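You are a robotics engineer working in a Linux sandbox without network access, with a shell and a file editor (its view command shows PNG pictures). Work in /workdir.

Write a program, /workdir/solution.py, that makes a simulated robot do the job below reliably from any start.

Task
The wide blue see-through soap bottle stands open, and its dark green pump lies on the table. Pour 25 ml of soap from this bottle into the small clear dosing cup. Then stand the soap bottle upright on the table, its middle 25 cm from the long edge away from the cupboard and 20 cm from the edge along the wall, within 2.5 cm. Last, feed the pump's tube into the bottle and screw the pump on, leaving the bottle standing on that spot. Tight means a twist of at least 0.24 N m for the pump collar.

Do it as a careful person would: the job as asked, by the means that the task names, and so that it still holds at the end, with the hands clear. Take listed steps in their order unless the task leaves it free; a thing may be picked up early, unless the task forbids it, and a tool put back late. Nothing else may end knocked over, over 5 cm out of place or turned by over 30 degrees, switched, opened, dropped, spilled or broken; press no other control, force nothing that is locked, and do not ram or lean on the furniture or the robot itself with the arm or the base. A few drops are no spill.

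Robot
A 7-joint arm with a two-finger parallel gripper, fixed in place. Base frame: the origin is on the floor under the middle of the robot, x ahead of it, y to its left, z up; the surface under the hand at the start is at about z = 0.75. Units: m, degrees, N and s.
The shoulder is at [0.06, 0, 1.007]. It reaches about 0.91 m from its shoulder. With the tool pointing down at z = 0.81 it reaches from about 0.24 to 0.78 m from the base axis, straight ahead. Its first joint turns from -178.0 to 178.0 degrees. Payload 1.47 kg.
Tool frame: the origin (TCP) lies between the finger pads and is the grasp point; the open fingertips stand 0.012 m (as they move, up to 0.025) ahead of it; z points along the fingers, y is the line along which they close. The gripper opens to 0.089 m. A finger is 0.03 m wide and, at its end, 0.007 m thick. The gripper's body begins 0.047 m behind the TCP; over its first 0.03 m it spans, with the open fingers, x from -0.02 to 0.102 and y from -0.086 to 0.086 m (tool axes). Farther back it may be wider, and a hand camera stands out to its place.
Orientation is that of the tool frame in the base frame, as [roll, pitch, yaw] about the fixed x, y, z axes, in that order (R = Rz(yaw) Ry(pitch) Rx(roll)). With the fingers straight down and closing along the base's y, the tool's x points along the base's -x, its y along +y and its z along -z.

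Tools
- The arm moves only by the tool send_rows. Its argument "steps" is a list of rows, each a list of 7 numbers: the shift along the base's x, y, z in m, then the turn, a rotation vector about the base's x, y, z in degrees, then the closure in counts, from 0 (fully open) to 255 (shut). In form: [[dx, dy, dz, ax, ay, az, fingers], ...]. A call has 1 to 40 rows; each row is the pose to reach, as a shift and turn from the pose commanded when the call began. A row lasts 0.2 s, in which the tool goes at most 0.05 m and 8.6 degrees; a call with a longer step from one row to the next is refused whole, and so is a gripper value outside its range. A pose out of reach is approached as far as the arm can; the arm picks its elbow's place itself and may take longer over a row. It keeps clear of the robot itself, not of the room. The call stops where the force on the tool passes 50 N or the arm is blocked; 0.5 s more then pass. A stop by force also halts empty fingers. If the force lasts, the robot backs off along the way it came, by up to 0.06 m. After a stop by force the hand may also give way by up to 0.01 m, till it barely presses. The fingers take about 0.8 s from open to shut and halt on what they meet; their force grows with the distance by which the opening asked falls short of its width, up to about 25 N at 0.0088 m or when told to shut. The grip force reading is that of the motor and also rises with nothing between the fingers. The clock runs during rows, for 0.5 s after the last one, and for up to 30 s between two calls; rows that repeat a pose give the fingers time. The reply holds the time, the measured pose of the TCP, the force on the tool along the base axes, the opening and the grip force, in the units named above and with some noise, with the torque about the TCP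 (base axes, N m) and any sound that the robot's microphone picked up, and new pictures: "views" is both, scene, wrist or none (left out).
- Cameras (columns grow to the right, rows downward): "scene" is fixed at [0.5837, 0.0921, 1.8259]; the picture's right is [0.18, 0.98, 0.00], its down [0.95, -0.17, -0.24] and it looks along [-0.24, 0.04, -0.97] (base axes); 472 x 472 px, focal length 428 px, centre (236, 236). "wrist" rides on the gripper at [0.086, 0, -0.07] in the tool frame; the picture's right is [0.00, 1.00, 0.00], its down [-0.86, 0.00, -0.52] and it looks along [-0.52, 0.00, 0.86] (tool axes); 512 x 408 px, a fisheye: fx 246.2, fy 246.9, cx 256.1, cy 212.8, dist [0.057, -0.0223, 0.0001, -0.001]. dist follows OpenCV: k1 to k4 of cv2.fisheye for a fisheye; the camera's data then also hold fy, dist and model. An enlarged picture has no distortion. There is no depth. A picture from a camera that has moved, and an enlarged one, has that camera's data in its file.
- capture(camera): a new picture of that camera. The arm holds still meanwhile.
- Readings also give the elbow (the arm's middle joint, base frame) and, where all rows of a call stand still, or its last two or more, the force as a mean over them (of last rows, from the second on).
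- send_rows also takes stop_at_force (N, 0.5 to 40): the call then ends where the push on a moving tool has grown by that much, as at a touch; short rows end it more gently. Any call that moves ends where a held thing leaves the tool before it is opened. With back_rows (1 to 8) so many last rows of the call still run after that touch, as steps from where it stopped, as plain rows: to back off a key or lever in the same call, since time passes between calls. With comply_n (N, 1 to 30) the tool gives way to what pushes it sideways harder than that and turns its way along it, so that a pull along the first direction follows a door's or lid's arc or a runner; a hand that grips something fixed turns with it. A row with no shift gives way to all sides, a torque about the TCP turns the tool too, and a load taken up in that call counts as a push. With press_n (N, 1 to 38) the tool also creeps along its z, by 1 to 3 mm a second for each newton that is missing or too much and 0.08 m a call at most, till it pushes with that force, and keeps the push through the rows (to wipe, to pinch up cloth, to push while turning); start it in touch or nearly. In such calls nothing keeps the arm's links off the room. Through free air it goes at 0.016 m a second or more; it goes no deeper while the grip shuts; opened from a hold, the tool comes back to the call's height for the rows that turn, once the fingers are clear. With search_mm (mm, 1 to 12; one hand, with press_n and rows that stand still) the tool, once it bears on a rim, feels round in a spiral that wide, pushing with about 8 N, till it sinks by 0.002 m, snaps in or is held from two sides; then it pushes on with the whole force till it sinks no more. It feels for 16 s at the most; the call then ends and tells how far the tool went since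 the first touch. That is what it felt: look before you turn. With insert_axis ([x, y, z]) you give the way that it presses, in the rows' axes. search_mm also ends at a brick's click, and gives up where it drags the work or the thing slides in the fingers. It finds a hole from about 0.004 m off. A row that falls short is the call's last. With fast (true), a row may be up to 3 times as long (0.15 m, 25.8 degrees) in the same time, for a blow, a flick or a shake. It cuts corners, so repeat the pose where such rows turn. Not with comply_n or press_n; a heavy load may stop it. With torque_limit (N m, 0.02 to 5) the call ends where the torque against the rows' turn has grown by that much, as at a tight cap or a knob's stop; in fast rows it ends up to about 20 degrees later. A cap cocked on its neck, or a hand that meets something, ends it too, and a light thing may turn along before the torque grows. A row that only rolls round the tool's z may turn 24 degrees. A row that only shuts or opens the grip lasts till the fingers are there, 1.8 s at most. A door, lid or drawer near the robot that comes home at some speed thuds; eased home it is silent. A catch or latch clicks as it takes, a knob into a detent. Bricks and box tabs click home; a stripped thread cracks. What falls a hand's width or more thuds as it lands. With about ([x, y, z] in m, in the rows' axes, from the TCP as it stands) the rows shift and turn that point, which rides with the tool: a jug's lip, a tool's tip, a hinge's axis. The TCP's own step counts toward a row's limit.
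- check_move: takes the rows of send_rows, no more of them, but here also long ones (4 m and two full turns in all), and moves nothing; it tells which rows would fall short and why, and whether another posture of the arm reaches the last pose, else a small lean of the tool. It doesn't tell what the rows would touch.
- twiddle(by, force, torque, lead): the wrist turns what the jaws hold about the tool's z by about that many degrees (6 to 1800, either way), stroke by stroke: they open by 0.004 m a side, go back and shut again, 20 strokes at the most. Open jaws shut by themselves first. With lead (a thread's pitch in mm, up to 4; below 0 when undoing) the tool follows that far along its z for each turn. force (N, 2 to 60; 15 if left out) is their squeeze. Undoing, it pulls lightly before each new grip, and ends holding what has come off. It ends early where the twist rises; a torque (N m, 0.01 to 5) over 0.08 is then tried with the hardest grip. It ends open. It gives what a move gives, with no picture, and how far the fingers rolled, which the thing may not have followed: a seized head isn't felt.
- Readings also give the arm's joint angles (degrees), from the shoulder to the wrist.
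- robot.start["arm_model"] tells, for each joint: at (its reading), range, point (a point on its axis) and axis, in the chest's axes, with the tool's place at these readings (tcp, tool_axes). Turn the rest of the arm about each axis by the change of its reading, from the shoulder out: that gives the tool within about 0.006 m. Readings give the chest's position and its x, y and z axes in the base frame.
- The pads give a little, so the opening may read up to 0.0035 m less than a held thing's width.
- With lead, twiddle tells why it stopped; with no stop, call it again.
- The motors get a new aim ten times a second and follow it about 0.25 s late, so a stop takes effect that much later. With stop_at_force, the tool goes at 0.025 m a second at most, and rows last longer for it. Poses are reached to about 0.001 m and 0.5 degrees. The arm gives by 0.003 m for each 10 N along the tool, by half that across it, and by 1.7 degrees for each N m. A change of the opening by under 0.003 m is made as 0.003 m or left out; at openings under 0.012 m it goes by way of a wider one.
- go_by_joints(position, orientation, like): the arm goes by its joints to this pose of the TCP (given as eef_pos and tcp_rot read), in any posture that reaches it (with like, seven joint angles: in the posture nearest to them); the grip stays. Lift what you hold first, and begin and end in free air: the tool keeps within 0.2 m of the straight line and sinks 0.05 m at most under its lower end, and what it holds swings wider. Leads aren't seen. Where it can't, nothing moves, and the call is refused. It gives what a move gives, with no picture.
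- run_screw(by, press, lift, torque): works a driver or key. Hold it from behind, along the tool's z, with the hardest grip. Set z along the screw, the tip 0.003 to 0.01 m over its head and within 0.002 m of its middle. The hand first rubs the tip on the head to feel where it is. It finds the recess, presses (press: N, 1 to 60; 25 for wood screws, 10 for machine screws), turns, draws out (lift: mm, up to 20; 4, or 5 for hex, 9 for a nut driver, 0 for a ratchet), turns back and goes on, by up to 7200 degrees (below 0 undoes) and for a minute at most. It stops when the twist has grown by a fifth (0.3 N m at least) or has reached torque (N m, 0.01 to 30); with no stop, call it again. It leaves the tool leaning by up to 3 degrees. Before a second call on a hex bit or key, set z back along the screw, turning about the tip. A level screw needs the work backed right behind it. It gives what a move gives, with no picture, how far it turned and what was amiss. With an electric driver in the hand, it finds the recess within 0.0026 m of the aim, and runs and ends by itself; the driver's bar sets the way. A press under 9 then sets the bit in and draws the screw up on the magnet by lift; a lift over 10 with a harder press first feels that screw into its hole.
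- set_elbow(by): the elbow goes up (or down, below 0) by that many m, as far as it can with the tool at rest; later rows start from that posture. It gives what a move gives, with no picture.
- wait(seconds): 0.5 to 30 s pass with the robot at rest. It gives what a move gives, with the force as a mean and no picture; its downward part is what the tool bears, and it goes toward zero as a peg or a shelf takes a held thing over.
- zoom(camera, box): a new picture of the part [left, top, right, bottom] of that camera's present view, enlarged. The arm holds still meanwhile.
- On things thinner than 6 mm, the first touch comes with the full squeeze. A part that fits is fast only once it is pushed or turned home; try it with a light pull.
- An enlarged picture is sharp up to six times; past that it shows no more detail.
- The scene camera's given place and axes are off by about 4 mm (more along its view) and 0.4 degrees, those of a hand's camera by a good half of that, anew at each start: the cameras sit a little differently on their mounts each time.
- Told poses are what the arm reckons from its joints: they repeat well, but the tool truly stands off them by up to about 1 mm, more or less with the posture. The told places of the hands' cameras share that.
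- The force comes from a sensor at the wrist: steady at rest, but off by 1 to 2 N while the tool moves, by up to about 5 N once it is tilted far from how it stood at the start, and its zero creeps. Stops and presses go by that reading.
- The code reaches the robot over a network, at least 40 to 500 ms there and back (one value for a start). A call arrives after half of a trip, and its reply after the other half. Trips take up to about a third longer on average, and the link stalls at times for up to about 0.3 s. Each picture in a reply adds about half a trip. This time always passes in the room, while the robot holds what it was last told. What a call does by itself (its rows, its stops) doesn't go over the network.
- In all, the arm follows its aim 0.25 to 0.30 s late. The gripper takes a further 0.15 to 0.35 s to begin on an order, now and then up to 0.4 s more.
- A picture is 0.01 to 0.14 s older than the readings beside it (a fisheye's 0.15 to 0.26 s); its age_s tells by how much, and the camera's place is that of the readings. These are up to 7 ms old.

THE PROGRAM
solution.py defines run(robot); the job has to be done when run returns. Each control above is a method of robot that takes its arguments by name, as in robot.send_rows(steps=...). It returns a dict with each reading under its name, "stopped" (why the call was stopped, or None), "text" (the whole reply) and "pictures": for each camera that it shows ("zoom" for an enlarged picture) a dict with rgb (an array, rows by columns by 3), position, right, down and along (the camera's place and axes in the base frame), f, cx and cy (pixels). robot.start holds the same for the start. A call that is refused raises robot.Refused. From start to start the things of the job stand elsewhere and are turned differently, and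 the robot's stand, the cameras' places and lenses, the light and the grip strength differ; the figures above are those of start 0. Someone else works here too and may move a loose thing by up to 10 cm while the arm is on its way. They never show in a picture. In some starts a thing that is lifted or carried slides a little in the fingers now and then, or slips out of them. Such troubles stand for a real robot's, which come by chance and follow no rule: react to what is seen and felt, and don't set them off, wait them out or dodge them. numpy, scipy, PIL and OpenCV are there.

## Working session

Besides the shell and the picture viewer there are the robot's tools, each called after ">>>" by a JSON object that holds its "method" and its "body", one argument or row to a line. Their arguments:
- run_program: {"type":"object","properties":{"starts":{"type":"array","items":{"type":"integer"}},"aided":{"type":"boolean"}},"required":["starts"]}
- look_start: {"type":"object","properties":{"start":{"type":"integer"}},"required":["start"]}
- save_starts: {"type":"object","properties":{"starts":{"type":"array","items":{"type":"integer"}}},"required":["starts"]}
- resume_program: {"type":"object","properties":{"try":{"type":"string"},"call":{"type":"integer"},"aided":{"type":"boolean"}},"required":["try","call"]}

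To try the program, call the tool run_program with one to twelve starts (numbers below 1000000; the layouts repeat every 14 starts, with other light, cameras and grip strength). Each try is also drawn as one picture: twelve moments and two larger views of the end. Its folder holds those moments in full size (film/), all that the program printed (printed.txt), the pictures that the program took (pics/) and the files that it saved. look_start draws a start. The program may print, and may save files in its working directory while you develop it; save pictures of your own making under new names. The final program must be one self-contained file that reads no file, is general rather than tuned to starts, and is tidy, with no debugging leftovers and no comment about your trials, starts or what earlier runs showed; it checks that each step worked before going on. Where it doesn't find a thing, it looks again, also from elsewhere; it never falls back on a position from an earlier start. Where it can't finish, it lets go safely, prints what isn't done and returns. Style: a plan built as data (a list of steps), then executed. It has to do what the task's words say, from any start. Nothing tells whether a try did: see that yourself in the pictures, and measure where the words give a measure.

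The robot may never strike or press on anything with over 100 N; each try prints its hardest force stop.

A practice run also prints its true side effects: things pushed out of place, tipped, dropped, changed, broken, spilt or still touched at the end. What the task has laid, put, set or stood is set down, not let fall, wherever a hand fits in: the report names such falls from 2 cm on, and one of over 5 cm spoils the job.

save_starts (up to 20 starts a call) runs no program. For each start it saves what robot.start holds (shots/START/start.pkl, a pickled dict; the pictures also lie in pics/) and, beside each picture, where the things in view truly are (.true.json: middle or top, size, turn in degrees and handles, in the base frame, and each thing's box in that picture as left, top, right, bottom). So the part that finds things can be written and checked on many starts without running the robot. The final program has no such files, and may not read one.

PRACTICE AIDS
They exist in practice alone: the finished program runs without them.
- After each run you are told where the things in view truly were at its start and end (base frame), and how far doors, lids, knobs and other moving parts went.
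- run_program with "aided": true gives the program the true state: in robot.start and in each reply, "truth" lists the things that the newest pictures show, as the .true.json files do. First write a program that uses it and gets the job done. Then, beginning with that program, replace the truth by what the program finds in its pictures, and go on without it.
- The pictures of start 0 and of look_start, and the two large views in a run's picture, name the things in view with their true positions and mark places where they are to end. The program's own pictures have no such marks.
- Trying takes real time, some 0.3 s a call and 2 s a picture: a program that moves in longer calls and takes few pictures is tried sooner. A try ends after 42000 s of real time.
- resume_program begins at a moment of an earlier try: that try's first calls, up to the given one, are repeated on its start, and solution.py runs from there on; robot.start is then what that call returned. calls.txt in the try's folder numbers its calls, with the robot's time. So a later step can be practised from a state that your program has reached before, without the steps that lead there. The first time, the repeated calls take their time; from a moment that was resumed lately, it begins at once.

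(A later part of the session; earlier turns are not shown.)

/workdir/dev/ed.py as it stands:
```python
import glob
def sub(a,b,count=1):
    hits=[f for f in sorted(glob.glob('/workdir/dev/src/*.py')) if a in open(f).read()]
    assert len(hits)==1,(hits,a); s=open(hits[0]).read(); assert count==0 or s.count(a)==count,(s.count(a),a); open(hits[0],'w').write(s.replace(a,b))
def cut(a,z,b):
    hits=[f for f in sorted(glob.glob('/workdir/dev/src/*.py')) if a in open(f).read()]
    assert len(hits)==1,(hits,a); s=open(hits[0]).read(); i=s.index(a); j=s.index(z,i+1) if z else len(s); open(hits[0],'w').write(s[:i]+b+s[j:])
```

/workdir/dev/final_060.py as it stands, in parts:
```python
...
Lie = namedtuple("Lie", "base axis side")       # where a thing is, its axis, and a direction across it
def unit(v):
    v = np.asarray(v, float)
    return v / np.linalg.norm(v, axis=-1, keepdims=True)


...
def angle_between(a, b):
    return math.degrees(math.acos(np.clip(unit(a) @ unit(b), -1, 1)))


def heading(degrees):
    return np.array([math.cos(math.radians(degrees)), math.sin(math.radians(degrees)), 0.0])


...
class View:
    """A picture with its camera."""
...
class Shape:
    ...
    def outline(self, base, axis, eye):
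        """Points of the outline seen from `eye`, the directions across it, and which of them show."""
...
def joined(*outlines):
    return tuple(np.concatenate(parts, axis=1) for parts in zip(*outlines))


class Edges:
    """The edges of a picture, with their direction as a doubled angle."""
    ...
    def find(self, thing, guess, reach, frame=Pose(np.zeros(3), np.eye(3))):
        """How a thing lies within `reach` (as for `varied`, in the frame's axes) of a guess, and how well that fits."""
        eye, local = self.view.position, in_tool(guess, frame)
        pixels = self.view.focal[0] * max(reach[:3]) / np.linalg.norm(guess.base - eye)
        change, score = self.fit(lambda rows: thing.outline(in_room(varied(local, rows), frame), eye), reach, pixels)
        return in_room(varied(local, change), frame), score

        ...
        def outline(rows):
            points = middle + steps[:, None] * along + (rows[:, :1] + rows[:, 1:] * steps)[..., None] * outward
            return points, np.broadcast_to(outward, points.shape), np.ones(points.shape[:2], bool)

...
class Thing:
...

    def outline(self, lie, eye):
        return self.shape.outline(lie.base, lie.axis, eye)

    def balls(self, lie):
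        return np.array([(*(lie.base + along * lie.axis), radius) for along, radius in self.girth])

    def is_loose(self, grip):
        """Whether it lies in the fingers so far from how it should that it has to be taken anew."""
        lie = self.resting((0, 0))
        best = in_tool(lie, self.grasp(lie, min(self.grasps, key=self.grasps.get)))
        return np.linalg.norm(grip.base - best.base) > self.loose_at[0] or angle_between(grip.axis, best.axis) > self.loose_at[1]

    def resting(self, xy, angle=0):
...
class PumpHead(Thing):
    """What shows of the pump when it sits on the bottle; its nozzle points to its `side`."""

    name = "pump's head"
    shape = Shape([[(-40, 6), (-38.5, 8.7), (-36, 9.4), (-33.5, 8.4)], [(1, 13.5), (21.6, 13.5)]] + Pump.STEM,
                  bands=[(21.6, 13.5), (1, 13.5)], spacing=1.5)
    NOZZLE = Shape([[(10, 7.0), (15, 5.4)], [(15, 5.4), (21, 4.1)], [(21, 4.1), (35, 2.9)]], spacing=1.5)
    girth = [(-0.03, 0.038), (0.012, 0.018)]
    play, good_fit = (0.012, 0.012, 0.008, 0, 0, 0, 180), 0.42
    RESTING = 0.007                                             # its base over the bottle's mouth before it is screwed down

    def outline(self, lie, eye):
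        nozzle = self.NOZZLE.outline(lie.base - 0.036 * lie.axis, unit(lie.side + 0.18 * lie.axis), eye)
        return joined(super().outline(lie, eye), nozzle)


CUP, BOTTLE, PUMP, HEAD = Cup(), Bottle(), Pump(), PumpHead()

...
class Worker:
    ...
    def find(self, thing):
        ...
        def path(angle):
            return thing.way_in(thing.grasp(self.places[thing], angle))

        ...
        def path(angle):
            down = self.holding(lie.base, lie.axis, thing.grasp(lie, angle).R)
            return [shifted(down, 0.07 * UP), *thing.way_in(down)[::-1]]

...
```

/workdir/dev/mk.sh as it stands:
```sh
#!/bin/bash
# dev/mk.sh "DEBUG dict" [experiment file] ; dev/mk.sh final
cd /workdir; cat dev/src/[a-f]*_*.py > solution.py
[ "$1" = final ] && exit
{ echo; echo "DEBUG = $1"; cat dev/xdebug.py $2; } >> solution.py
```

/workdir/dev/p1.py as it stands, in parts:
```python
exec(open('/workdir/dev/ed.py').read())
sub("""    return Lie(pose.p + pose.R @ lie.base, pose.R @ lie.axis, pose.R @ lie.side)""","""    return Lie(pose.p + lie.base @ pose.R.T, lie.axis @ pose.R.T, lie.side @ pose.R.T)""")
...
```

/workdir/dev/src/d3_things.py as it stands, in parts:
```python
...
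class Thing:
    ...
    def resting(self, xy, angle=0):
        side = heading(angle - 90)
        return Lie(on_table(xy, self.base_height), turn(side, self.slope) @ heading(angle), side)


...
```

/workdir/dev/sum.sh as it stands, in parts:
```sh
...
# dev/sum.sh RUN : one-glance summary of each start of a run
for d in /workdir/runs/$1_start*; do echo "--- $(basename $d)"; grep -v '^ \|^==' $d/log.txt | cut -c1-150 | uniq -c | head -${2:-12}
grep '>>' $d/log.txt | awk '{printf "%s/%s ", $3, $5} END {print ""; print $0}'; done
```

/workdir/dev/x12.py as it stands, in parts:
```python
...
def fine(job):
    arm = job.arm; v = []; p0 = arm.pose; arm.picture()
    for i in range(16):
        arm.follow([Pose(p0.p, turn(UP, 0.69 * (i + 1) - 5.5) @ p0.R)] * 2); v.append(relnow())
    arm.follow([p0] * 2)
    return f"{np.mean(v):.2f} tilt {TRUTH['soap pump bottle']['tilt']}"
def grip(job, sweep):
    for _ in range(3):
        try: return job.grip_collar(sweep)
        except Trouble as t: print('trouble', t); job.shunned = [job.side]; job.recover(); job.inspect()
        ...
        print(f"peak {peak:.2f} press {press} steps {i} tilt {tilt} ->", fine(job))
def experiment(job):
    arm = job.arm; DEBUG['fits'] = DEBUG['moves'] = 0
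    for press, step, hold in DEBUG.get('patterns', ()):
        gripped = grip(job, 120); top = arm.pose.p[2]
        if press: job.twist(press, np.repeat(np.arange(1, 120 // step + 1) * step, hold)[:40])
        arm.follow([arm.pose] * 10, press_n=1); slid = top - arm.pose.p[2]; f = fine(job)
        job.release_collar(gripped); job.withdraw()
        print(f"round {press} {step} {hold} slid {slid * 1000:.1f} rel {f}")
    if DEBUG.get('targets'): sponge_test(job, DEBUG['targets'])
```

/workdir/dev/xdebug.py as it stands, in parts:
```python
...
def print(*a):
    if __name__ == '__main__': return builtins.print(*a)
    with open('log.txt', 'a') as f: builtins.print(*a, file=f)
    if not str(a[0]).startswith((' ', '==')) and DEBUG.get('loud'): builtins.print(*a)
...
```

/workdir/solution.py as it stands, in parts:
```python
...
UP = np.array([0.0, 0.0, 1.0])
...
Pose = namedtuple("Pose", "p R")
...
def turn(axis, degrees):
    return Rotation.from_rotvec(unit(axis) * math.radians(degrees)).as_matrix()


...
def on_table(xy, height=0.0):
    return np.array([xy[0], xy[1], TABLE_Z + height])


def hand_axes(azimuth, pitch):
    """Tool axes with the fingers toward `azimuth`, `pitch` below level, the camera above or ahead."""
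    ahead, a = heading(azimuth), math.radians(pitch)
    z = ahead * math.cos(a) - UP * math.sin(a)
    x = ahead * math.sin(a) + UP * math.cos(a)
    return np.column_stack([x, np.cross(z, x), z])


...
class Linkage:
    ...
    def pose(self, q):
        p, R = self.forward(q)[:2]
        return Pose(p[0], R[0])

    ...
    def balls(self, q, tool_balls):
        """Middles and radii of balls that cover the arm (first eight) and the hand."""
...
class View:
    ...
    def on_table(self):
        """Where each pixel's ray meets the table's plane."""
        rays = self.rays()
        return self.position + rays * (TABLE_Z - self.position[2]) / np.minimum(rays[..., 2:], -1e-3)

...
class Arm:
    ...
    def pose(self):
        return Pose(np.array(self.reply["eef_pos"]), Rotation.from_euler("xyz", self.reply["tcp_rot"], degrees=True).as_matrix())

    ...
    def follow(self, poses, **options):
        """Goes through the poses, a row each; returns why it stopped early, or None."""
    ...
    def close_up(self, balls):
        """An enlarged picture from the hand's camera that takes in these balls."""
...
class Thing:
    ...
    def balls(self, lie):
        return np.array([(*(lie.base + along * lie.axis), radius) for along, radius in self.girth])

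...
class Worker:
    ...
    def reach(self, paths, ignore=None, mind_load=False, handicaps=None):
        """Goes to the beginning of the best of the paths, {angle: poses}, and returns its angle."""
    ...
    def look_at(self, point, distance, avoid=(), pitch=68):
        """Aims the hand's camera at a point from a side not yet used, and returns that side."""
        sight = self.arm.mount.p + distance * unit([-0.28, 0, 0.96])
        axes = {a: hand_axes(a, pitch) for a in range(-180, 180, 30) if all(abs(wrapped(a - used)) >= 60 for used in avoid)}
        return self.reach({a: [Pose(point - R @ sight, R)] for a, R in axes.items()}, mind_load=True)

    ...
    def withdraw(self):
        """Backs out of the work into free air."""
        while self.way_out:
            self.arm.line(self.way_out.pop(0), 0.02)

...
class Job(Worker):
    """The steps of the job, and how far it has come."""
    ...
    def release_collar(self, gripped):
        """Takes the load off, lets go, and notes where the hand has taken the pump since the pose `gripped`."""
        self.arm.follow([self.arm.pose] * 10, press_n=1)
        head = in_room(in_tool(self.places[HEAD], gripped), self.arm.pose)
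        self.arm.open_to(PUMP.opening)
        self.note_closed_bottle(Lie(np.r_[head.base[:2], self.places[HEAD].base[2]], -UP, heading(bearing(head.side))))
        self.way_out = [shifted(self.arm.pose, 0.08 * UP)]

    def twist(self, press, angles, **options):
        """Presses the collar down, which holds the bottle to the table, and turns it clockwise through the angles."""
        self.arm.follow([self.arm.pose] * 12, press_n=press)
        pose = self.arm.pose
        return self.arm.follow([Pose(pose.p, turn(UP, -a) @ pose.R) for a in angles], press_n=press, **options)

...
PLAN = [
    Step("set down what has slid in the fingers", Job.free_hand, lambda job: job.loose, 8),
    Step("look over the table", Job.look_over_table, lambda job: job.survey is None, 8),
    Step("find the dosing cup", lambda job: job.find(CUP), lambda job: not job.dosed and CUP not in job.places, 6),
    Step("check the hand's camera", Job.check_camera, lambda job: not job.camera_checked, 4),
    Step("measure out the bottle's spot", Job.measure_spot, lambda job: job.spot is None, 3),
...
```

View /workdir/dev/t.png

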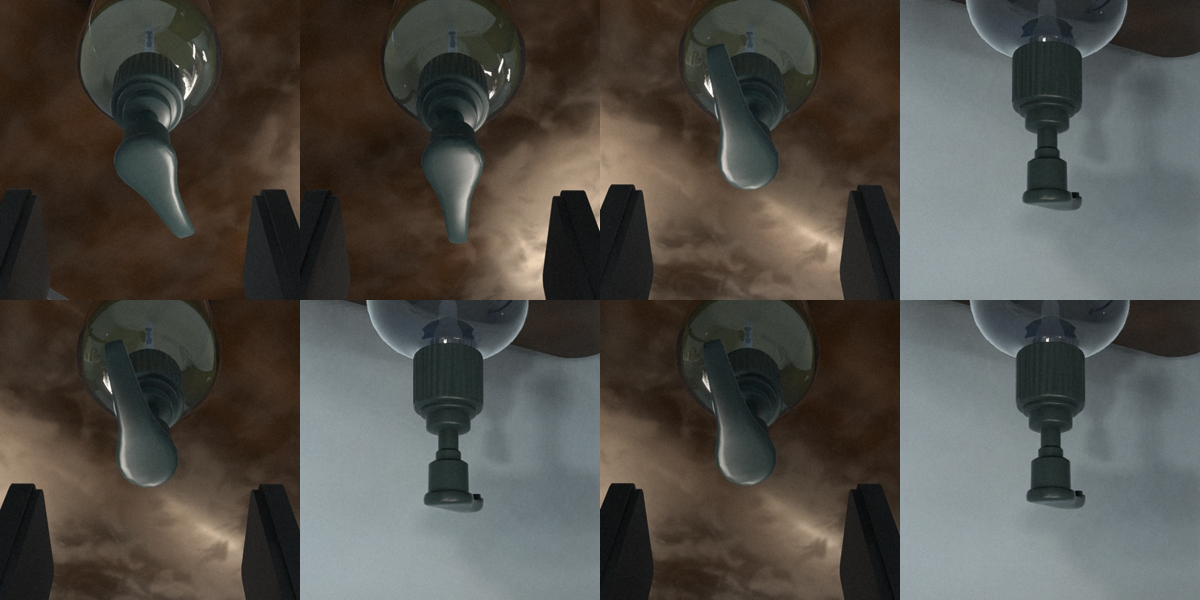

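```bash
cd /workdir; cp -r dev/src dev/src_060; cat > /tmp/e.py <<'EOF'
exec(open('/workdir/dev/ed.py').read())
cut("""    def outline(self, lie, eye):
        nozzle = self.NOZZLE.outline(""","CUP, BOTTLE, PUMP, HEAD = ",'''    def outline(self, lie, eye):
        """Its outline, but for the parts that lie behind its cap and nozzle."""
        cap = np.atleast_2d(lie.base - 0.036 * lie.axis)
        points, across, shows = super().outline(lie, eye)
        below, side = points - cap[:, None], np.atleast_2d(lie.side)[:, None]
        passing = below + (eye - points) * below[..., 2:] / (points - eye)[..., 2:]      # where each ray is level with the cap
        along, aside = (passing * side).sum(axis=-1), np.cross(side, passing)[..., 2]
        hidden = (below[..., 2] < -0.004) & (np.abs(aside) < np.interp(along, *self.TOP.T))
        return joined((points, across, shows & ~hidden), self.NOZZLE.outline(cap, unit(lie.side + 0.18 * lie.axis), eye))


''')
sub("""    girth = [(-0.03, 0.038), (0.012, 0.018)]
""","""    TOP = np.array([(-9.4, 0), (-6, 7.2), (0, 9.4), (15, 5.4), (35, 2.9), (36, 0)]) / 1000     # half widths along the nozzle
    girth = [(-0.03, 0.038), (0.012, 0.018)]
""")
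EOF
python3 /tmp/e.py; cat dev/src/[a-f]*_*.py > /tmp/new_sol.py; cp dev/final_060.py /tmp/old_sol.py; cat > dev/t7.py <<'EOF'
import sys,glob,json,numpy as np,random
sys.path.insert(0,'/tmp'); import old_sol as O, new_sol as N
from PIL import Image
def load(f,M):
    d=json.load(open(f[:-4]+'.json')); d['rgb']=np.array(Image.open(f).convert('RGB')); return M.View(d)
def ray(v,z):
    r=np.array([(255.5-v.centre[0])/v.focal[0],(255.5-v.centre[1])/v.focal[1],1])@v.axes
    return v.position+r*(z-v.position[2])/r[2]
F=sorted(glob.glob('/workdir/runs/068_start33/pics/*zoom.png'))+['/workdir/runs/061_start33/pics/290_zoom.png']
G=[f for d in glob.glob('/workdir/runs/061_start*') for f in sorted(glob.glob(d+'/pics/*zoom.png'))[-9:]]
res=[]
for f in F+G:
    v=load(f,O)
    if abs(v.position[2]-1.047)>0.006 or abs(v.axes[2,2]+0.85)>0.06: continue
    p=ray(v,0.905); out=[]
    for M in (O,N):
        lie,s=M.Edges(load(f,M)).find(M.HEAD,M.Lie(np.r_[p[:2],0.8865],-M.UP,M.heading(0)),(0.018,0.018,0.008,0,0,0,180)); out.append((lie,s))
    (a,sa),(b,sb)=out; toward=a.side@O.unit((v.position-a.base)*[1,1,0])
    res.append((sa,sb,toward,np.linalg.norm(a.base-b.base)*1000,O.angle_between(a.side,b.side),f[14:].replace('/pics','')))
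res.sort()
for r in res[:14]+res[14::6]: print('%.2f -> %.2f toward %+.1f dpos %.1f dang %.0f %s'%r)
print(len(res), 'min new', min(r[1] for r in res), 'max dpos', sorted(round(r[3],1) for r in res)[-6:])
EOF
python3 dev/t7.py
```

```text
0.37 -> 0.45 toward +0.9 dpos 0.1 dang 0 068_start33/598_zoom.png
0.40 -> 0.48 toward +1.0 dpos 0.1 dang 1 068_start33/588_zoom.png
0.40 -> 0.48 toward +1.0 dpos 0.3 dang 2 068_start33/577_zoom.png
0.41 -> 0.50 toward +1.0 dpos 0.1 dang 0 061_start33/290_zoom.png
0.41 -> 0.50 toward +1.0 dpos 0.1 dang 0 061_start33/290_zoom.png
0.47 -> 0.57 toward +1.0 dpos 0.2 dang 0 061_start109/257_zoom.png
0.48 -> 0.56 toward +1.0 dpos 0.1 dang 0 061_start33/251_zoom.png
0.48 -> 0.50 toward -1.0 dpos 0.4 dang 0 068_start33/416_zoom.png
0.49 -> 0.57 toward +1.0 dpos 0.1 dang 0 068_start33/480_zoom.png
0.51 -> 0.56 toward +1.0 dpos 0.1 dang 0 061_start33/208_zoom.png
0.51 -> 0.63 toward +0.9 dpos 0.0 dang 0 061_start33/264_zoom.png
0.51 -> 0.58 toward +1.0 dpos 0.2 dang 0 061_start34/232_zoom.png
0.51 -> 0.53 toward -1.0 dpos 1.2 dang 0 068_start33/545_zoom.png
0.52 -> 0.69 toward +0.9 dpos 0.1 dang 15 068_start33/353_zoom.png
0.52 -> 0.62 toward +1.0 dpos 0.1 dang 0 061_start37/312_zoom.png
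0.54 -> 0.61 toward +1.0 dpos 3.7 dang 1 061_start105/228_zoom.png
0.54 -> 0.62 toward +1.0 dpos 0.3 dang 0 061_start33/221_zoom.png
0.56 -> 0.61 toward +1.0 dpos 0.1 dang 0 061_start103/297_zoom.png
0.57 -> 0.70 toward +1.0 dpos 0.0 dang 0 061_start109/280_zoom.png
0.60 -> 0.61 toward -1.0 dpos 0.2 dang 0 061_start109/229_zoom.png
0.61 -> 0.66 toward +1.0 dpos 0.3 dang 0 061_start103/255_zoom.png
0.63 -> 0.70 toward +1.0 dpos 0.1 dang 0 061_start103/218_zoom.png
0.63 -> 0.64 toward -1.0 dpos 0.2 dang 0 061_start105/200_zoom.png
67 min new 0.4476866101722057 max dpos [np.float64(1.2), np.float64(1.3), np.float64(1.6), np.float64(2.6), np.float64(2.9), np.float64(3.7)]
```

```bash
cd /workdir; cat > dev/t8.py <<'EOF'
exec(open('/workdir/dev/t7.py').read().split('F=sorted')[0])
import re
rnd=np.random.default_rng(0); M=N
# side views: true score, and the score with the guess shifted away
side=[];wrong=[];top=[]
for d in sorted(glob.glob('/workdir/runs/061_start*'))+['/workdir/runs/068_start33']:
    for f in sorted(glob.glob(d+'/pics/*zoom.png'))[-9::2]:
        v=load(f,M); r=np.array([(255.5-v.centre[0])/v.focal[0],(255.5-v.centre[1])/v.focal[1],1])@v.axes
        istop=abs(v.position[2]-1.047)<0.006 and abs(v.axes[2,2]+0.85)<0.06
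        if not istop and not (abs(r[2])<0.6 and v.position[2]<1.0): continue
        p=ray(v,0.905) if istop else v.position+0.25*M.unit(r); E=M.Edges(v)
        lie,s=E.find(M.HEAD,M.Lie(np.r_[p[:2],0.8865],-M.UP,M.heading(0)),(0.02,0.02,0.008,0,0,0,180))
        (top if istop else side).append(round(s,2))
        for dist in (0.028,0.045):
            g=lie._replace(base=lie.base+dist*M.heading(rnd.uniform(0,360))); l2,s2=E.find(M.HEAD,g,M.HEAD.play); wrong.append((round(s2,2),'top' if istop else 'side',dist))
print('side',sorted(side)); print('top',sorted(top)[:8]); print('wrong',sorted(wrong)[::-1][:14])
# bare bottles (pictures taken while picking the bottle up)
bare=[]
for d in sorted(glob.glob('/workdir/runs/061_start*')):
    t=[x for x in re.findall(r'== (.*) t (\S+)',open(d+'/log.txt').read())]
    for f in sorted(glob.glob(d+'/pics/*zoom.png'))[4:8]:
        v=load(f,M); p=ray(v,0.82); E=M.Edges(v)
        b,s=E.find(M.BOTTLE,M.BOTTLE.resting(p),(0.03,0.03,0.004,0,0,0,0))
        if s>0.35: bare.append(round(E.find(M.HEAD,M.Lie(b.base+0.005*M.UP,-M.UP,M.heading(0)),M.HEAD.play)[1],2))
print('bare',sorted(bare)[::-1])
EOF
python3 dev/t8.py 2>&1 | cut -c1-700
```

```text
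side [0.8, 0.81, 0.81, 0.81, 0.83, 0.84, 0.85, 0.85, 0.85, 0.87, 0.89]
top [0.5, 0.53, 0.56, 0.57, 0.58, 0.59, 0.59, 0.6]
wrong [(0.5, 'side', 0.028), (0.46, 'side', 0.028), (0.41, 'top', 0.045), (0.39, 'top', 0.028), (0.37, 'top', 0.028), (0.35, 'top', 0.045), (0.35, 'side', 0.028), (0.33, 'top', 0.045), (0.32, 'top', 0.028), (0.31, 'top', 0.045), (0.3, 'top', 0.045), (0.3, 'top', 0.028), (0.3, 'top', 0.028), (0.29, 'top', 0.045)]
bare [0.69, 0.6, 0.57, 0.5, 0.48, 0.45, 0.43, 0.43, 0.42, 0.41, 0.4, 0.39, 0.38, 0.37, 0.37, 0.37, 0.36, 0.34, 0.34, 0.34, 0.31, 0.31, 0.3, 0.29, 0.29, 0.28, 0.28, 0.25, 0.24, 0.22]
```

```bash
cd /workdir; python3 - <<'EOF'
s=open('/workdir/dev/x12.py').read().split('def experiment')[0]
s+='''
_stand = Job.stand_bottle
def stand(job):
    _stand(job); job.withdraw(); b = job.places[BOTTLE]; g = Lie(b.base + 0.007 * UP, -UP, heading(0)); out = []; sides = []
    for _ in range(2):
        try: sides.append(job.look_at(g.base, 0.25, sides, pitch=145)); out.append(Edges(job.arm.close_up(HEAD.balls(g))).find(HEAD, g, HEAD.play)[1])
        except Trouble: pass
    job.reach({a: [Pose(on_table(b.base, 0.228), hand_axes(a, 90))] for a in range(-180, 180, 60)})
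    print('bare side', np.round(out, 2), 'top', round(Edges(job.arm.close_up(HEAD.balls(g))).find(HEAD, g, HEAD.play)[1], 2))
PLAN[:] = [s._replace(act=stand) if s.title.startswith('stand') else s for s in PLAN]
def experiment(job):
    arm = job.arm; DEBUG['fits'] = DEBUG['moves'] = 0; out = []
    for limit in DEBUG['limits']:
        gripped = grip(job, 120); top = arm.pose.p[2]; st = None
        if limit == 'old': job.twist(22, np.repeat(range(9, 118, 9), 3))
        elif limit:
            arm.follow([arm.pose] * 12, press_n=18); p = arm.pose
            st = arm.follow([Pose(p.p, turn(UP, -23 * i) @ p.R) for i in range(1, 6)], press_n=36, torque_limit=limit)
        r = arm.reply; went = angle_between(gripped.R[:, 0], arm.pose.R[:, 0]); grip_force = r['finger_force']
        arm.follow([arm.pose] * 12, press_n=1); slid = top - arm.pose.p[2]; f = fine(job).split()[0]
        job.release_collar(gripped); job.withdraw()
        out.append(f"[{limit}] {f} s{slid * 1000:.0f}" + (f" STOP@{went:.0f}" if st else ''))
        if st: print('   ', st)
    print('rounds', grip_force, ' '.join(out))
'''
open('/workdir/dev/x15.py','w').write(s)
EOF
dev/mk.sh "dict(dry=1, stop='tighten the collar', limits=[0, 0.3, 0.3, 0.3, 0.4, 0.4, 0.4, 'old'])" dev/x15.py; python3 -c "import ast;ast.parse(open('solution.py').read())"
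```

```text
(no output)
```

>>> {"method": "run_program", "body": {
  "starts": [103,105,39,109,28,48],
  "aided": true
}}

```text
start 103: the program ran to its end; ended at 790 s after 425 calls; force stops 0; side effects: none; picture: runs/069_start103/film.png
truly, at the start (base frame, m): soap pump bottle middle [0.665, 0.468, 0.817], turned -41.0 degrees; dosing cup middle [0.467, -0.096, 0.774], turned 68.0 degrees; table top top [0.7, -0.025, 0.75], turned 0.0 degrees
truly, at the end (base frame, m): soap pump bottle middle [0.526, 0.422, 0.817], turned -87.0 degrees; dosing cup middle [0.467, -0.096, 0.774], turned 68.0 degrees; table top top [0.7, -0.025, 0.75], turned 0.0 degrees; soap pump middle [0.529, 0.424, 0.913], slid to -0.0 (shut 0.0, open 0.011); pump swivel middle [0.526, 0.422, 0.893], turned to 0.0 degrees (shut 0.0, open 360.0); pump collar middle [0.526, 0.422, 0.825], turned 31.0 degrees; white spray button middle [0.835, 0.446, 0.859], slid to -0.0 (shut 0.0, open 0.005); spray hood middle [0.835, 0.446, 0.856], turned -25.0 degrees; spray top middle [0.835, 0.446, 0.803], turned -25.0 degrees; slim spray bottle middle [0.835, 0.446, 0.795], turned -25.0 degrees; blue spray button middle [0.896, 0.436, 0.874], slid to -0.0 (shut 0.0, open 0.005); spray top middle [0.896, 0.436, 0.811], turned 20.0 degrees; tall spray bottle middle [0.896, 0.436, 0.803], turned 20.0 degrees
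truly, parts that move: soap pump slides from 0 (shut) to 11 (open) mm: -0 at the start, -0 to -0 on the way, -0 at the end; pump swivel turns from 0 (shut) to 360 (open) degrees: -0 at the start, -0 to -0 on the way, 0 at the end; white spray button slides from 0 (shut) to 5 (open) mm: -0 at the start, -0 to -0 on the way, -0 at the end; blue spray button slides from 0 (shut) to 5 (open) mm: -0 at the start, -0 to -0 on the way, -0 at the end; kitchen scale tare button slides from 0 (shut) to 2 (open) mm: -0 at the start, -0 to -0 on the way, -0 at the end

start 105: the program ran to its end; ended at 769 s after 422 calls; force stops 0; side effects: none; picture: runs/069_start105/film.png
truly, at the start (base frame, m): soap pump bottle middle [0.615, 0.453, 0.817], turned 126.0 degrees; dosing cup middle [0.469, 0.05, 0.774], turned -58.0 degrees; table top top [0.7, 0.025, 0.75], turned 0.0 degrees
truly, at the end (base frame, m): soap pump bottle middle [0.502, 0.451, 0.817], turned 111.0 degrees; dosing cup middle [0.469, 0.05, 0.774], turned -58.0 degrees; table top top [0.7, 0.025, 0.75], turned 0.0 degrees; soap pump middle [0.503, 0.455, 0.913], slid to -0.0 (shut 0.0, open 0.011); pump swivel middle [0.502, 0.451, 0.893], turned to -0.0 degrees (shut 0.0, open 360.0); pump collar middle [0.502, 0.451, 0.825], turned 77.0 degrees; white spray button middle [0.699, 0.582, 0.859], slid to -0.0 (shut 0.0, open 0.005); spray top middle [0.699, 0.582, 0.803], turned -25.0 degrees; slim spray bottle middle [0.699, 0.582, 0.795], turned -25.0 degrees; blue spray button middle [0.761, 0.572, 0.874], slid to -0.0 (shut 0.0, open 0.005); spray top middle [0.761, 0.572, 0.811], turned 20.0 degrees; tall spray bottle middle [0.761, 0.572, 0.803], turned 20.0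 degrees
truly, parts that move: white spray button slides from 0 (shut) to 5 (open) mm: -0 at the start, -0 to -0 on the way, -0 at the end; blue spray button slides from 0 (shut) to 5 (open) mm: -0 at the start, -0 to -0 on the way, -0 at the end; soap pump slides from 0 (shut) to 11 (open) mm: -0 at the start, -0 to -0 on the way, -0 at the end; pump swivel turns from 0 (shut) to 360 (open) degrees: -0 at the start, -0 to -0 on the way, -0 at the end

start 39: the program ran to its end; ended at 714 s after 412 calls; force stops 1, the hardest at 51 N; side effects: none; picture: runs/069_start39/film.png
truly, at the start (base frame, m): soap pump bottle middle [0.471, 0.085, 0.817], turned 4.0 degrees; dosing cup middle [0.288, -0.186, 0.774], turned -100.0 degrees; table top top [0.7, -0.025, 0.75], turned 0.0 degrees
truly, at the end (base frame, m): soap pump bottle middle [0.515, 0.42, 0.817], turned -50.0 degrees; dosing cup middle [0.288, -0.186, 0.774], turned -100.0 degrees; table top top [0.7, -0.025, 0.75], turned 0.0 degrees; soap pump middle [0.518, 0.423, 0.913], slid to -0.0 (shut 0.0, open 0.011); pump swivel middle [0.515, 0.42, 0.893], turned to -0.0 degrees (shut 0.0, open 360.0); pump collar middle [0.515, 0.42, 0.825], turned 51.0 degrees; white spray button middle [0.699, 0.318, 0.859], slid to -0.0 (shut 0.0, open 0.005); spray hood middle [0.699, 0.318, 0.856], turned -25.0 degrees; spray top middle [0.699, 0.318, 0.803], turned -25.0 degrees; slim spray bottle middle [0.699, 0.318, 0.795], turned -25.0 degrees; blue spray button middle [0.761, 0.308, 0.874], slid to -0.0 (shut 0.0, open 0.005); spray top middle [0.761, 0.308, 0.811], turned 20.0 degrees; tall spray bottle middle [0.761, 0.308, 0.803], turned 20.0 degrees
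truly, parts that move: white spray button slides from 0 (shut) to 5 (open) mm: -0 at the start, -0 to -0 on the way, -0 at the end; blue spray button slides from 0 (shut) to 5 (open) mm: -0 at the start, -0 to -0 on the way, -0 at the end; soap pump slides from 0 (shut) to 11 (open) mm: -0 at the start, -0 to -0 on the way, -0 at the end; kitchen scale tare button slides from 0 (shut) to 2 (open) mm: -0 at the start, -0 to -0 on the way, -0 at the end; pump swivel turns from 0 (shut) to 360 (open) degrees: -0 at the start, -0 to -0 on the way, -0 at the end

start 109: the program ran to its end; ended at 651 s after 430 calls; force stops 0; side effects: none; picture: runs/069_start109/film.png
truly, at the start (base frame, m): soap pump bottle middle [0.471, 0.085, 0.817], turned 4.0 degrees; dosing cup middle [0.288, -0.186, 0.774], turned -100.0 degrees; table top top [0.7, -0.025, 0.75], turned 0.0 degrees; bottle cap middle [0.6, -0.33, 0.831], turned -85.0 degrees; jar lid middle [0.59, -0.2, 0.779], turned 0.0 degrees; travel jar middle [0.59, -0.2, 0.766], turned 0.0 degrees; medium travel bottle middle [0.6, -0.33, 0.793], turned -85.0 degrees; bottle cap middle [0.69, -0.335, 0.831], turned -95.0 degrees; medium travel bottle middle [0.69, -0.335, 0.793], turned -95.0 degrees; sponge middle [0.72, -0.2, 0.766]
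truly, at the end (base frame, m): soap pump bottle middle [0.522, 0.413, 0.817], turned 11.0 degrees; dosing cup middle [0.288, -0.186, 0.774], turned -100.0 degrees; table top top [0.7, -0.025, 0.75], turned 0.0 degrees; soap pump middle [0.52, 0.417, 0.913], slid to -0.0 (shut 0.0, open 0.011); pump swivel middle [0.522, 0.413, 0.893], turned to -0.0 degrees (shut 0.0, open 360.0); pump collar middle [0.522, 0.413, 0.825], turned 114.0 degrees; white spray button middle [0.699, 0.318, 0.859], slid to -0.0 (shut 0.0, open 0.005); spray hood middle [0.699, 0.318, 0.856], turned -25.0 degrees; spray top middle [0.699, 0.318, 0.803], turned -25.0 degrees; slim spray bottle middle [0.699, 0.318, 0.795], turned -25.0 degrees; blue spray button middle [0.761, 0.308, 0.874], slid to -0.0 (shut 0.0, open 0.005); spray top middle [0.761, 0.308, 0.811], turned 20.0 degrees; tall spray bottle middle [0.761, 0.308, 0.803], turned 20.0 degrees
truly, parts that move: soap pump slides from 0 (shut) to 11 (open) mm: -0 at the start, -0 to -0 on the way, -0 at the end; pump swivel turns from 0 (shut) to 360 (open) degrees: -0 at the start, -0 to -0 on the way, -0 at the end; white spray button slides from 0 (shut) to 5 (open) mm: -0 at the start, -0 to -0 on the way, -0 at the end; blue spray button slides from 0 (shut) to 5 (open) mm: -0 at the start, -0 to -0 on the way, -0 at the end; kitchen scale tare button slides from 0 (shut) to 2 (open) mm: -0 at the start, -0 to -0 on the way, -0 at the end

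start 28: the program ran to its end; ended at 777 s after 416 calls; force stops 0; side effects: none; picture: runs/069_start28/film.png
truly, at the start (base frame, m): soap pump bottle middle [0.389, 0.142, 0.817], turned 77.0 degrees; dosing cup middle [0.328, -0.102, 0.774], turned 143.0 degrees; table top top [0.7, 0.025, 0.75], turned 0.0 degrees; white spray button middle [0.556, 0.496, 0.859], slid to -0.0 (shut 0.0, open 0.005); spray hood middle [0.556, 0.496, 0.856], turned -25.0 degrees; spray top middle [0.556, 0.496, 0.803], turned -25.0 degrees; blue spray button middle [0.617, 0.486, 0.874], slid to -0.0 (shut 0.0, open 0.005); spray top middle [0.617, 0.486, 0.811], turned 20.0 degrees; slim spray bottle middle [0.556, 0.496, 0.795], turned -25.0 degrees; tall spray bottle middle [0.617, 0.486, 0.803], turned 20.0 degrees
truly, at the end (base frame, m): soap pump bottle middle [0.504, 0.449, 0.817], turned -29.0 degrees; dosing cup middle [0.328, -0.102, 0.774], turned 143.0 degrees; table top top [0.7, 0.025, 0.75], turned 0.0 degrees; soap pump middle [0.507, 0.451, 0.913], slid to -0.0 (shut 0.0, open 0.011); pump swivel middle [0.504, 0.449, 0.893], turned to -0.0 degrees (shut 0.0, open 360.0); pump collar middle [0.504, 0.449, 0.825], turned 27.0 degrees; white spray button middle [0.556, 0.496, 0.859], slid to -0.0 (shut 0.0, open 0.005); spray hood middle [0.556, 0.496, 0.856], turned -25.0 degrees; blue spray button middle [0.617, 0.486, 0.874], slid to -0.0 (shut 0.0, open 0.005); spray top middle [0.556, 0.496, 0.803], turned -25.0 degrees; spray top middle [0.617, 0.486, 0.811], turned 20.0 degrees; slim spray bottle middle [0.556, 0.496, 0.795], turned -25.0 degrees; tall spray bottle middle [0.617, 0.486, 0.803], turned 20.0 degrees
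truly, parts that move: white spray button slides from 0 (shut) to 5 (open) mm: -0 at the start, -0 to -0 on the way, -0 at the end; blue spray button slides from 0 (shut) to 5 (open) mm: -0 at the start, -0 to -0 on the way, -0 at the end; soap pump slides from 0 (shut) to 11 (open) mm: -0 at the start, -0 to -0 on the way, -0 at the end; kitchen scale tare button slides from 0 (shut) to 2 (open) mm: -0 at the start, -0 to -0 on the way, -0 at the end; pump swivel turns from 0 (shut) to 360 (open) degrees: -0 at the start, -0 to -0 on the way, -0 at the end

start 48: the program ran to its end; ended at 721 s after 404 calls; force stops 0; side effects: none; picture: runs/069_start48/film.png
truly, at the start (base frame, m): soap pump bottle middle [0.41, 0.057, 0.817], turned 158.0 degrees; dosing cup middle [0.506, 0.082, 0.774], turned 87.0 degrees; table top top [0.75, -0.025, 0.75], turned 0.0 degrees; white spray button middle [0.749, 0.277, 0.859], slid to -0.0 (shut 0.0, open 0.005); spray hood middle [0.749, 0.277, 0.856], turned -25.0 degrees; spray top middle [0.749, 0.277, 0.803], turned -25.0 degrees; pump collar middle [0.704, 0.239, 0.771], turned 0.0 degrees; soap pump middle [0.706, 0.151, 0.76], slid to -0.0 (shut 0.0, open 0.011); blue spray button middle [0.811, 0.267, 0.874], slid to -0.0 (shut 0.0, open 0.005); slim spray bottle middle [0.749, 0.277, 0.795], turned -25.0 degrees; spray top middle [0.811, 0.267, 0.811], turned 20.0 degrees
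truly, at the end (base frame, m): soap pump bottle middle [0.525, 0.398, 0.817], turned 120.0 degrees; dosing cup middle [0.506, 0.082, 0.774], turned 87.0 degrees; table top top [0.75, -0.025, 0.75], turned 0.0 degrees; soap pump middle [0.527, 0.402, 0.913], slid to -0.0 (shut 0.0, open 0.011); pump swivel middle [0.525, 0.398, 0.893], turned to 0.0 degrees (shut 0.0, open 360.0); pump collar middle [0.525, 0.398, 0.825], turned 50.0 degrees; white spray button middle [0.749, 0.277, 0.859], slid to -0.0 (shut 0.0, open 0.005); spray hood middle [0.749, 0.277, 0.856], turned -25.0 degrees; spray top middle [0.749, 0.277, 0.803], turned -25.0 degrees; slim spray bottle middle [0.749, 0.277, 0.795], turned -25.0 degrees; blue spray button middle [0.811, 0.267, 0.874], slid to -0.0 (shut 0.0, open 0.005); spray top middle [0.811, 0.267, 0.811], turned 20.0 degrees; tall spray bottle middle [0.811, 0.267, 0.803], turned 20.0 degrees
truly, parts that move: white spray button slides from 0 (shut) to 5 (open) mm: -0 at the start, -0 to -0 on the way, -0 at the end; soap pump slides from 0 (shut) to 11 (open) mm: -0 at the start, -0 to -0 on the way, -0 at the end; blue spray button slides from 0 (shut) to 5 (open) mm: -0 at the start, -0 to -0 on the way, -0 at the end; pump swivel turns from 0 (shut) to 360 (open) degrees: -0 at the start, -0 to -0 on the way, 0 at the end
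```

```bash
cd /workdir; grep "rounds\|bare\|trouble" runs/069_start*/log.txt | cut -c1-700; cat dev/x15.py
```

```text
runs/069_start103/log.txt:bare side [0.19 0.18] top 0.23
runs/069_start103/log.txt:rounds 28.1 [0] -231.19 s0 [0.3] -236.56 s12 STOP@115 [0.3] -237.06 s13 STOP@114 [0.3] -237.50 s13 STOP@114 [0.4] -239.56 s13 [0.4] -241.12 s13 [0.4] -241.88 s12 [old] -241.94 s4
runs/069_start105/log.txt:bare side [0.22 0.18] top 0.22
runs/069_start105/log.txt:rounds 27.7 [0] -25.62 s0 [0.3] -31.25 s12 [0.3] -31.44 s12 STOP@114 [0.3] -33.19 s13 [0.4] -33.88 s13 [0.4] -33.81 s13 [0.4] -34.12 s12 [old] -34.19 s4
runs/069_start109/log.txt:bare side [0.21 0.2 ] top 0.21
runs/069_start109/log.txt:rounds 20.6 [0] -246.44 s0 [0.3] -250.38 s13 STOP@114 [0.3] -251.06 s14 STOP@114 [0.3] -253.00 s12 STOP@115 [0.4] -254.62 s13 [0.4] -255.56 s13 [0.4] -256.12 s13 [old] -256.38 s10
runs/069_start28/log.txt:bare side [0.18 0.22] top 0.28
runs/069_start28/log.txt:rounds 27.7 [0] 65.81 s0 [0.3] 59.19 s11 STOP@114 [0.3] 59.00 s13 STOP@114 [0.3] 59.00 s13 [0.4] 57.00 s13 [0.4] 56.50 s12 [0.4] 56.12 s13 [old] 56.12 s3
runs/069_start39/log.txt:bare side [0.21 0.18] top 0.24
runs/069_start39/log.txt:rounds 25.6 [0] -251.44 s0 [0.3] -255.00 s13 STOP@115 [0.3] -256.25 s13 [0.3] -258.00 s13 [0.4] -258.50 s13 STOP@114 [0.4] -258.94 s12 [0.4] -259.06 s12 [old] -259.25 s3
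runs/069_start48/log.txt:bare side [0.2  0.19] top 0.21
runs/069_start48/log.txt:rounds 28.2 [0] -61.75 s0 [0.3] -68.19 s7 [0.3] -69.00 s8 [0.3] -69.00 s12 [0.4] -69.25 s8 [0.4] -69.44 s5 [0.4] -69.62 s9 [old] -70.56 s1
def relnow(): return wrapped(TRUTH['pump collar']['yaw'] - TRUTH['soap pump bottle']['yaw'] + 90) - 90
def fine(job):
    arm = job.arm; v = []; p0 = arm.pose; arm.picture()
    for i in range(16):
        arm.follow([Pose(p0.p, turn(UP, 0.69 * (i + 1) - 5.5) @ p0.R)] * 2); v.append(relnow())
    arm.follow([p0] * 2)
    return f"{np.mean(v):.2f} tilt {TRUTH['soap pump bottle']['tilt']}"
def grip(job, sweep):
    for _ in range(3):
        try: return job.grip_collar(sweep)
        except Trouble as t: print('trouble', t); job.shunned = [job.side]; job.recover(); job.inspect()
def sponge_test(job, targets):
    arm = job.arm
    sponge = job.spot + [0.231, -0.605]; grip(job, 0); h = arm.pose.p[2] - TABLE_Z
    arm.line(shifted(arm.pose, 0.1 * UP), 0.015)
    balls = np.vstack([hand_balls(0.03), [[0, 0, 0.06, 0.035], [0, 0, 0.115, 0.04]]]); job.forget(HEAD); job.forget(BOTTLE)
    at = on_table(sponge, 0.032 + h)
    paths = {a: [Pose(at + 0.03 * UP, hand_axes(a, 90)), Pose(at, hand_axes(a, 90)), Pose(at, hand_axes(a - 40, 90))] for a in range(-180, 180, 30)}
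    for c in arm.planner.choices(paths, arm.q, hand_balls(0.03))[:8]:
        if arm.travel(c.q, balls, (np.array([0, 0, -1.0]), 25)): break
    else: return print('no way')
    P = paths[c.key]; print('before', fine(job))
    for target in targets:
        arm.line(shifted(P[1], -0.015 * UP), 0.01, stop_at_force=5); z = arm.reply['ft_torque'][2]; peak = 0; press = 20
        arm.follow([arm.pose] * 12, press_n=press)
        for i in range(40):
            p = arm.pose; arm.follow([Pose(p.p, turn(UP, -(3 if peak < 0.17 else 1.5)) @ p.R)], press_n=press)
            T = arm.reply['ft_torque'][2] - z; peak = max(peak, T)
            if peak >= target or T < peak - 0.08: break
            if i >= 7 and i % 3 == 0: press = min(press + 2, 27); arm.follow([arm.pose] * 6, press_n=press)
        tilt = TRUTH['soap pump bottle']['tilt']; arm.follow([arm.pose] * 14, press_n=1); arm.line(shifted(arm.pose, 0.025 * UP)); arm.line(P[0])
        print(f"peak {peak:.2f} press {press} steps {i} tilt {tilt} ->", fine(job))

_stand = Job.stand_bottle
def stand(job):
    _stand(job); job.withdraw(); b = job.places[BOTTLE]; g = Lie(b.base + 0.007 * UP, -UP, heading(0)); out = []; sides = []
    for _ in range(2):
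        try: sides.append(job.look_at(g.base, 0.25, sides, pitch=145)); out.append(Edges(job.arm.close_up(HEAD.balls(g))).find(HEAD, g, HEAD.play)[1])
        except Trouble: pass
    job.reach({a: [Pose(on_table(b.base, 0.228), hand_axes(a, 90))] for a in range(-180, 180, 60)})
    print('bare side', np.round(out, 2), 'top', round(Edges(job.arm.close_up(HEAD.balls(g))).find(HEAD, g, HEAD.play)[1], 2))
PLAN[:] = [s._replace(act=stand) if s.title.startswith('stand') else s for s in PLAN]
def experiment(job):
    arm = job.arm; DEBUG['fits'] = DEBUG['moves'] = 0; out = []
    for limit in DEBUG['limits']:
        gripped = grip(job, 120); top = arm.pose.p[2]; st = None
        if limit == 'old': job.twist(22, np.repeat(range(9, 118, 9), 3))
        elif limit:
            arm.follow([arm.pose] * 12, press_n=18); p = arm.pose
            st = arm.follow([Pose(p.p, turn(UP, -23 * i) @ p.R) for i in range(1, 6)], press_n=36, torque_limit=limit)
        r = arm.reply; went = angle_between(gripped.R[:, 0], arm.pose.R[:, 0]); grip_force = r['finger_force']
        arm.follow([arm.pose] * 12, press_n=1); slid = top - arm.pose.p[2]; f = fine(job).split()[0]
        job.release_collar(gripped); job.withdraw()
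        out.append(f"[{limit}] {f} s{slid * 1000:.0f}" + (f" STOP@{went:.0f}" if st else ''))
        if st: print('   ', st)
    print('rounds', grip_force, ' '.join(out))
```

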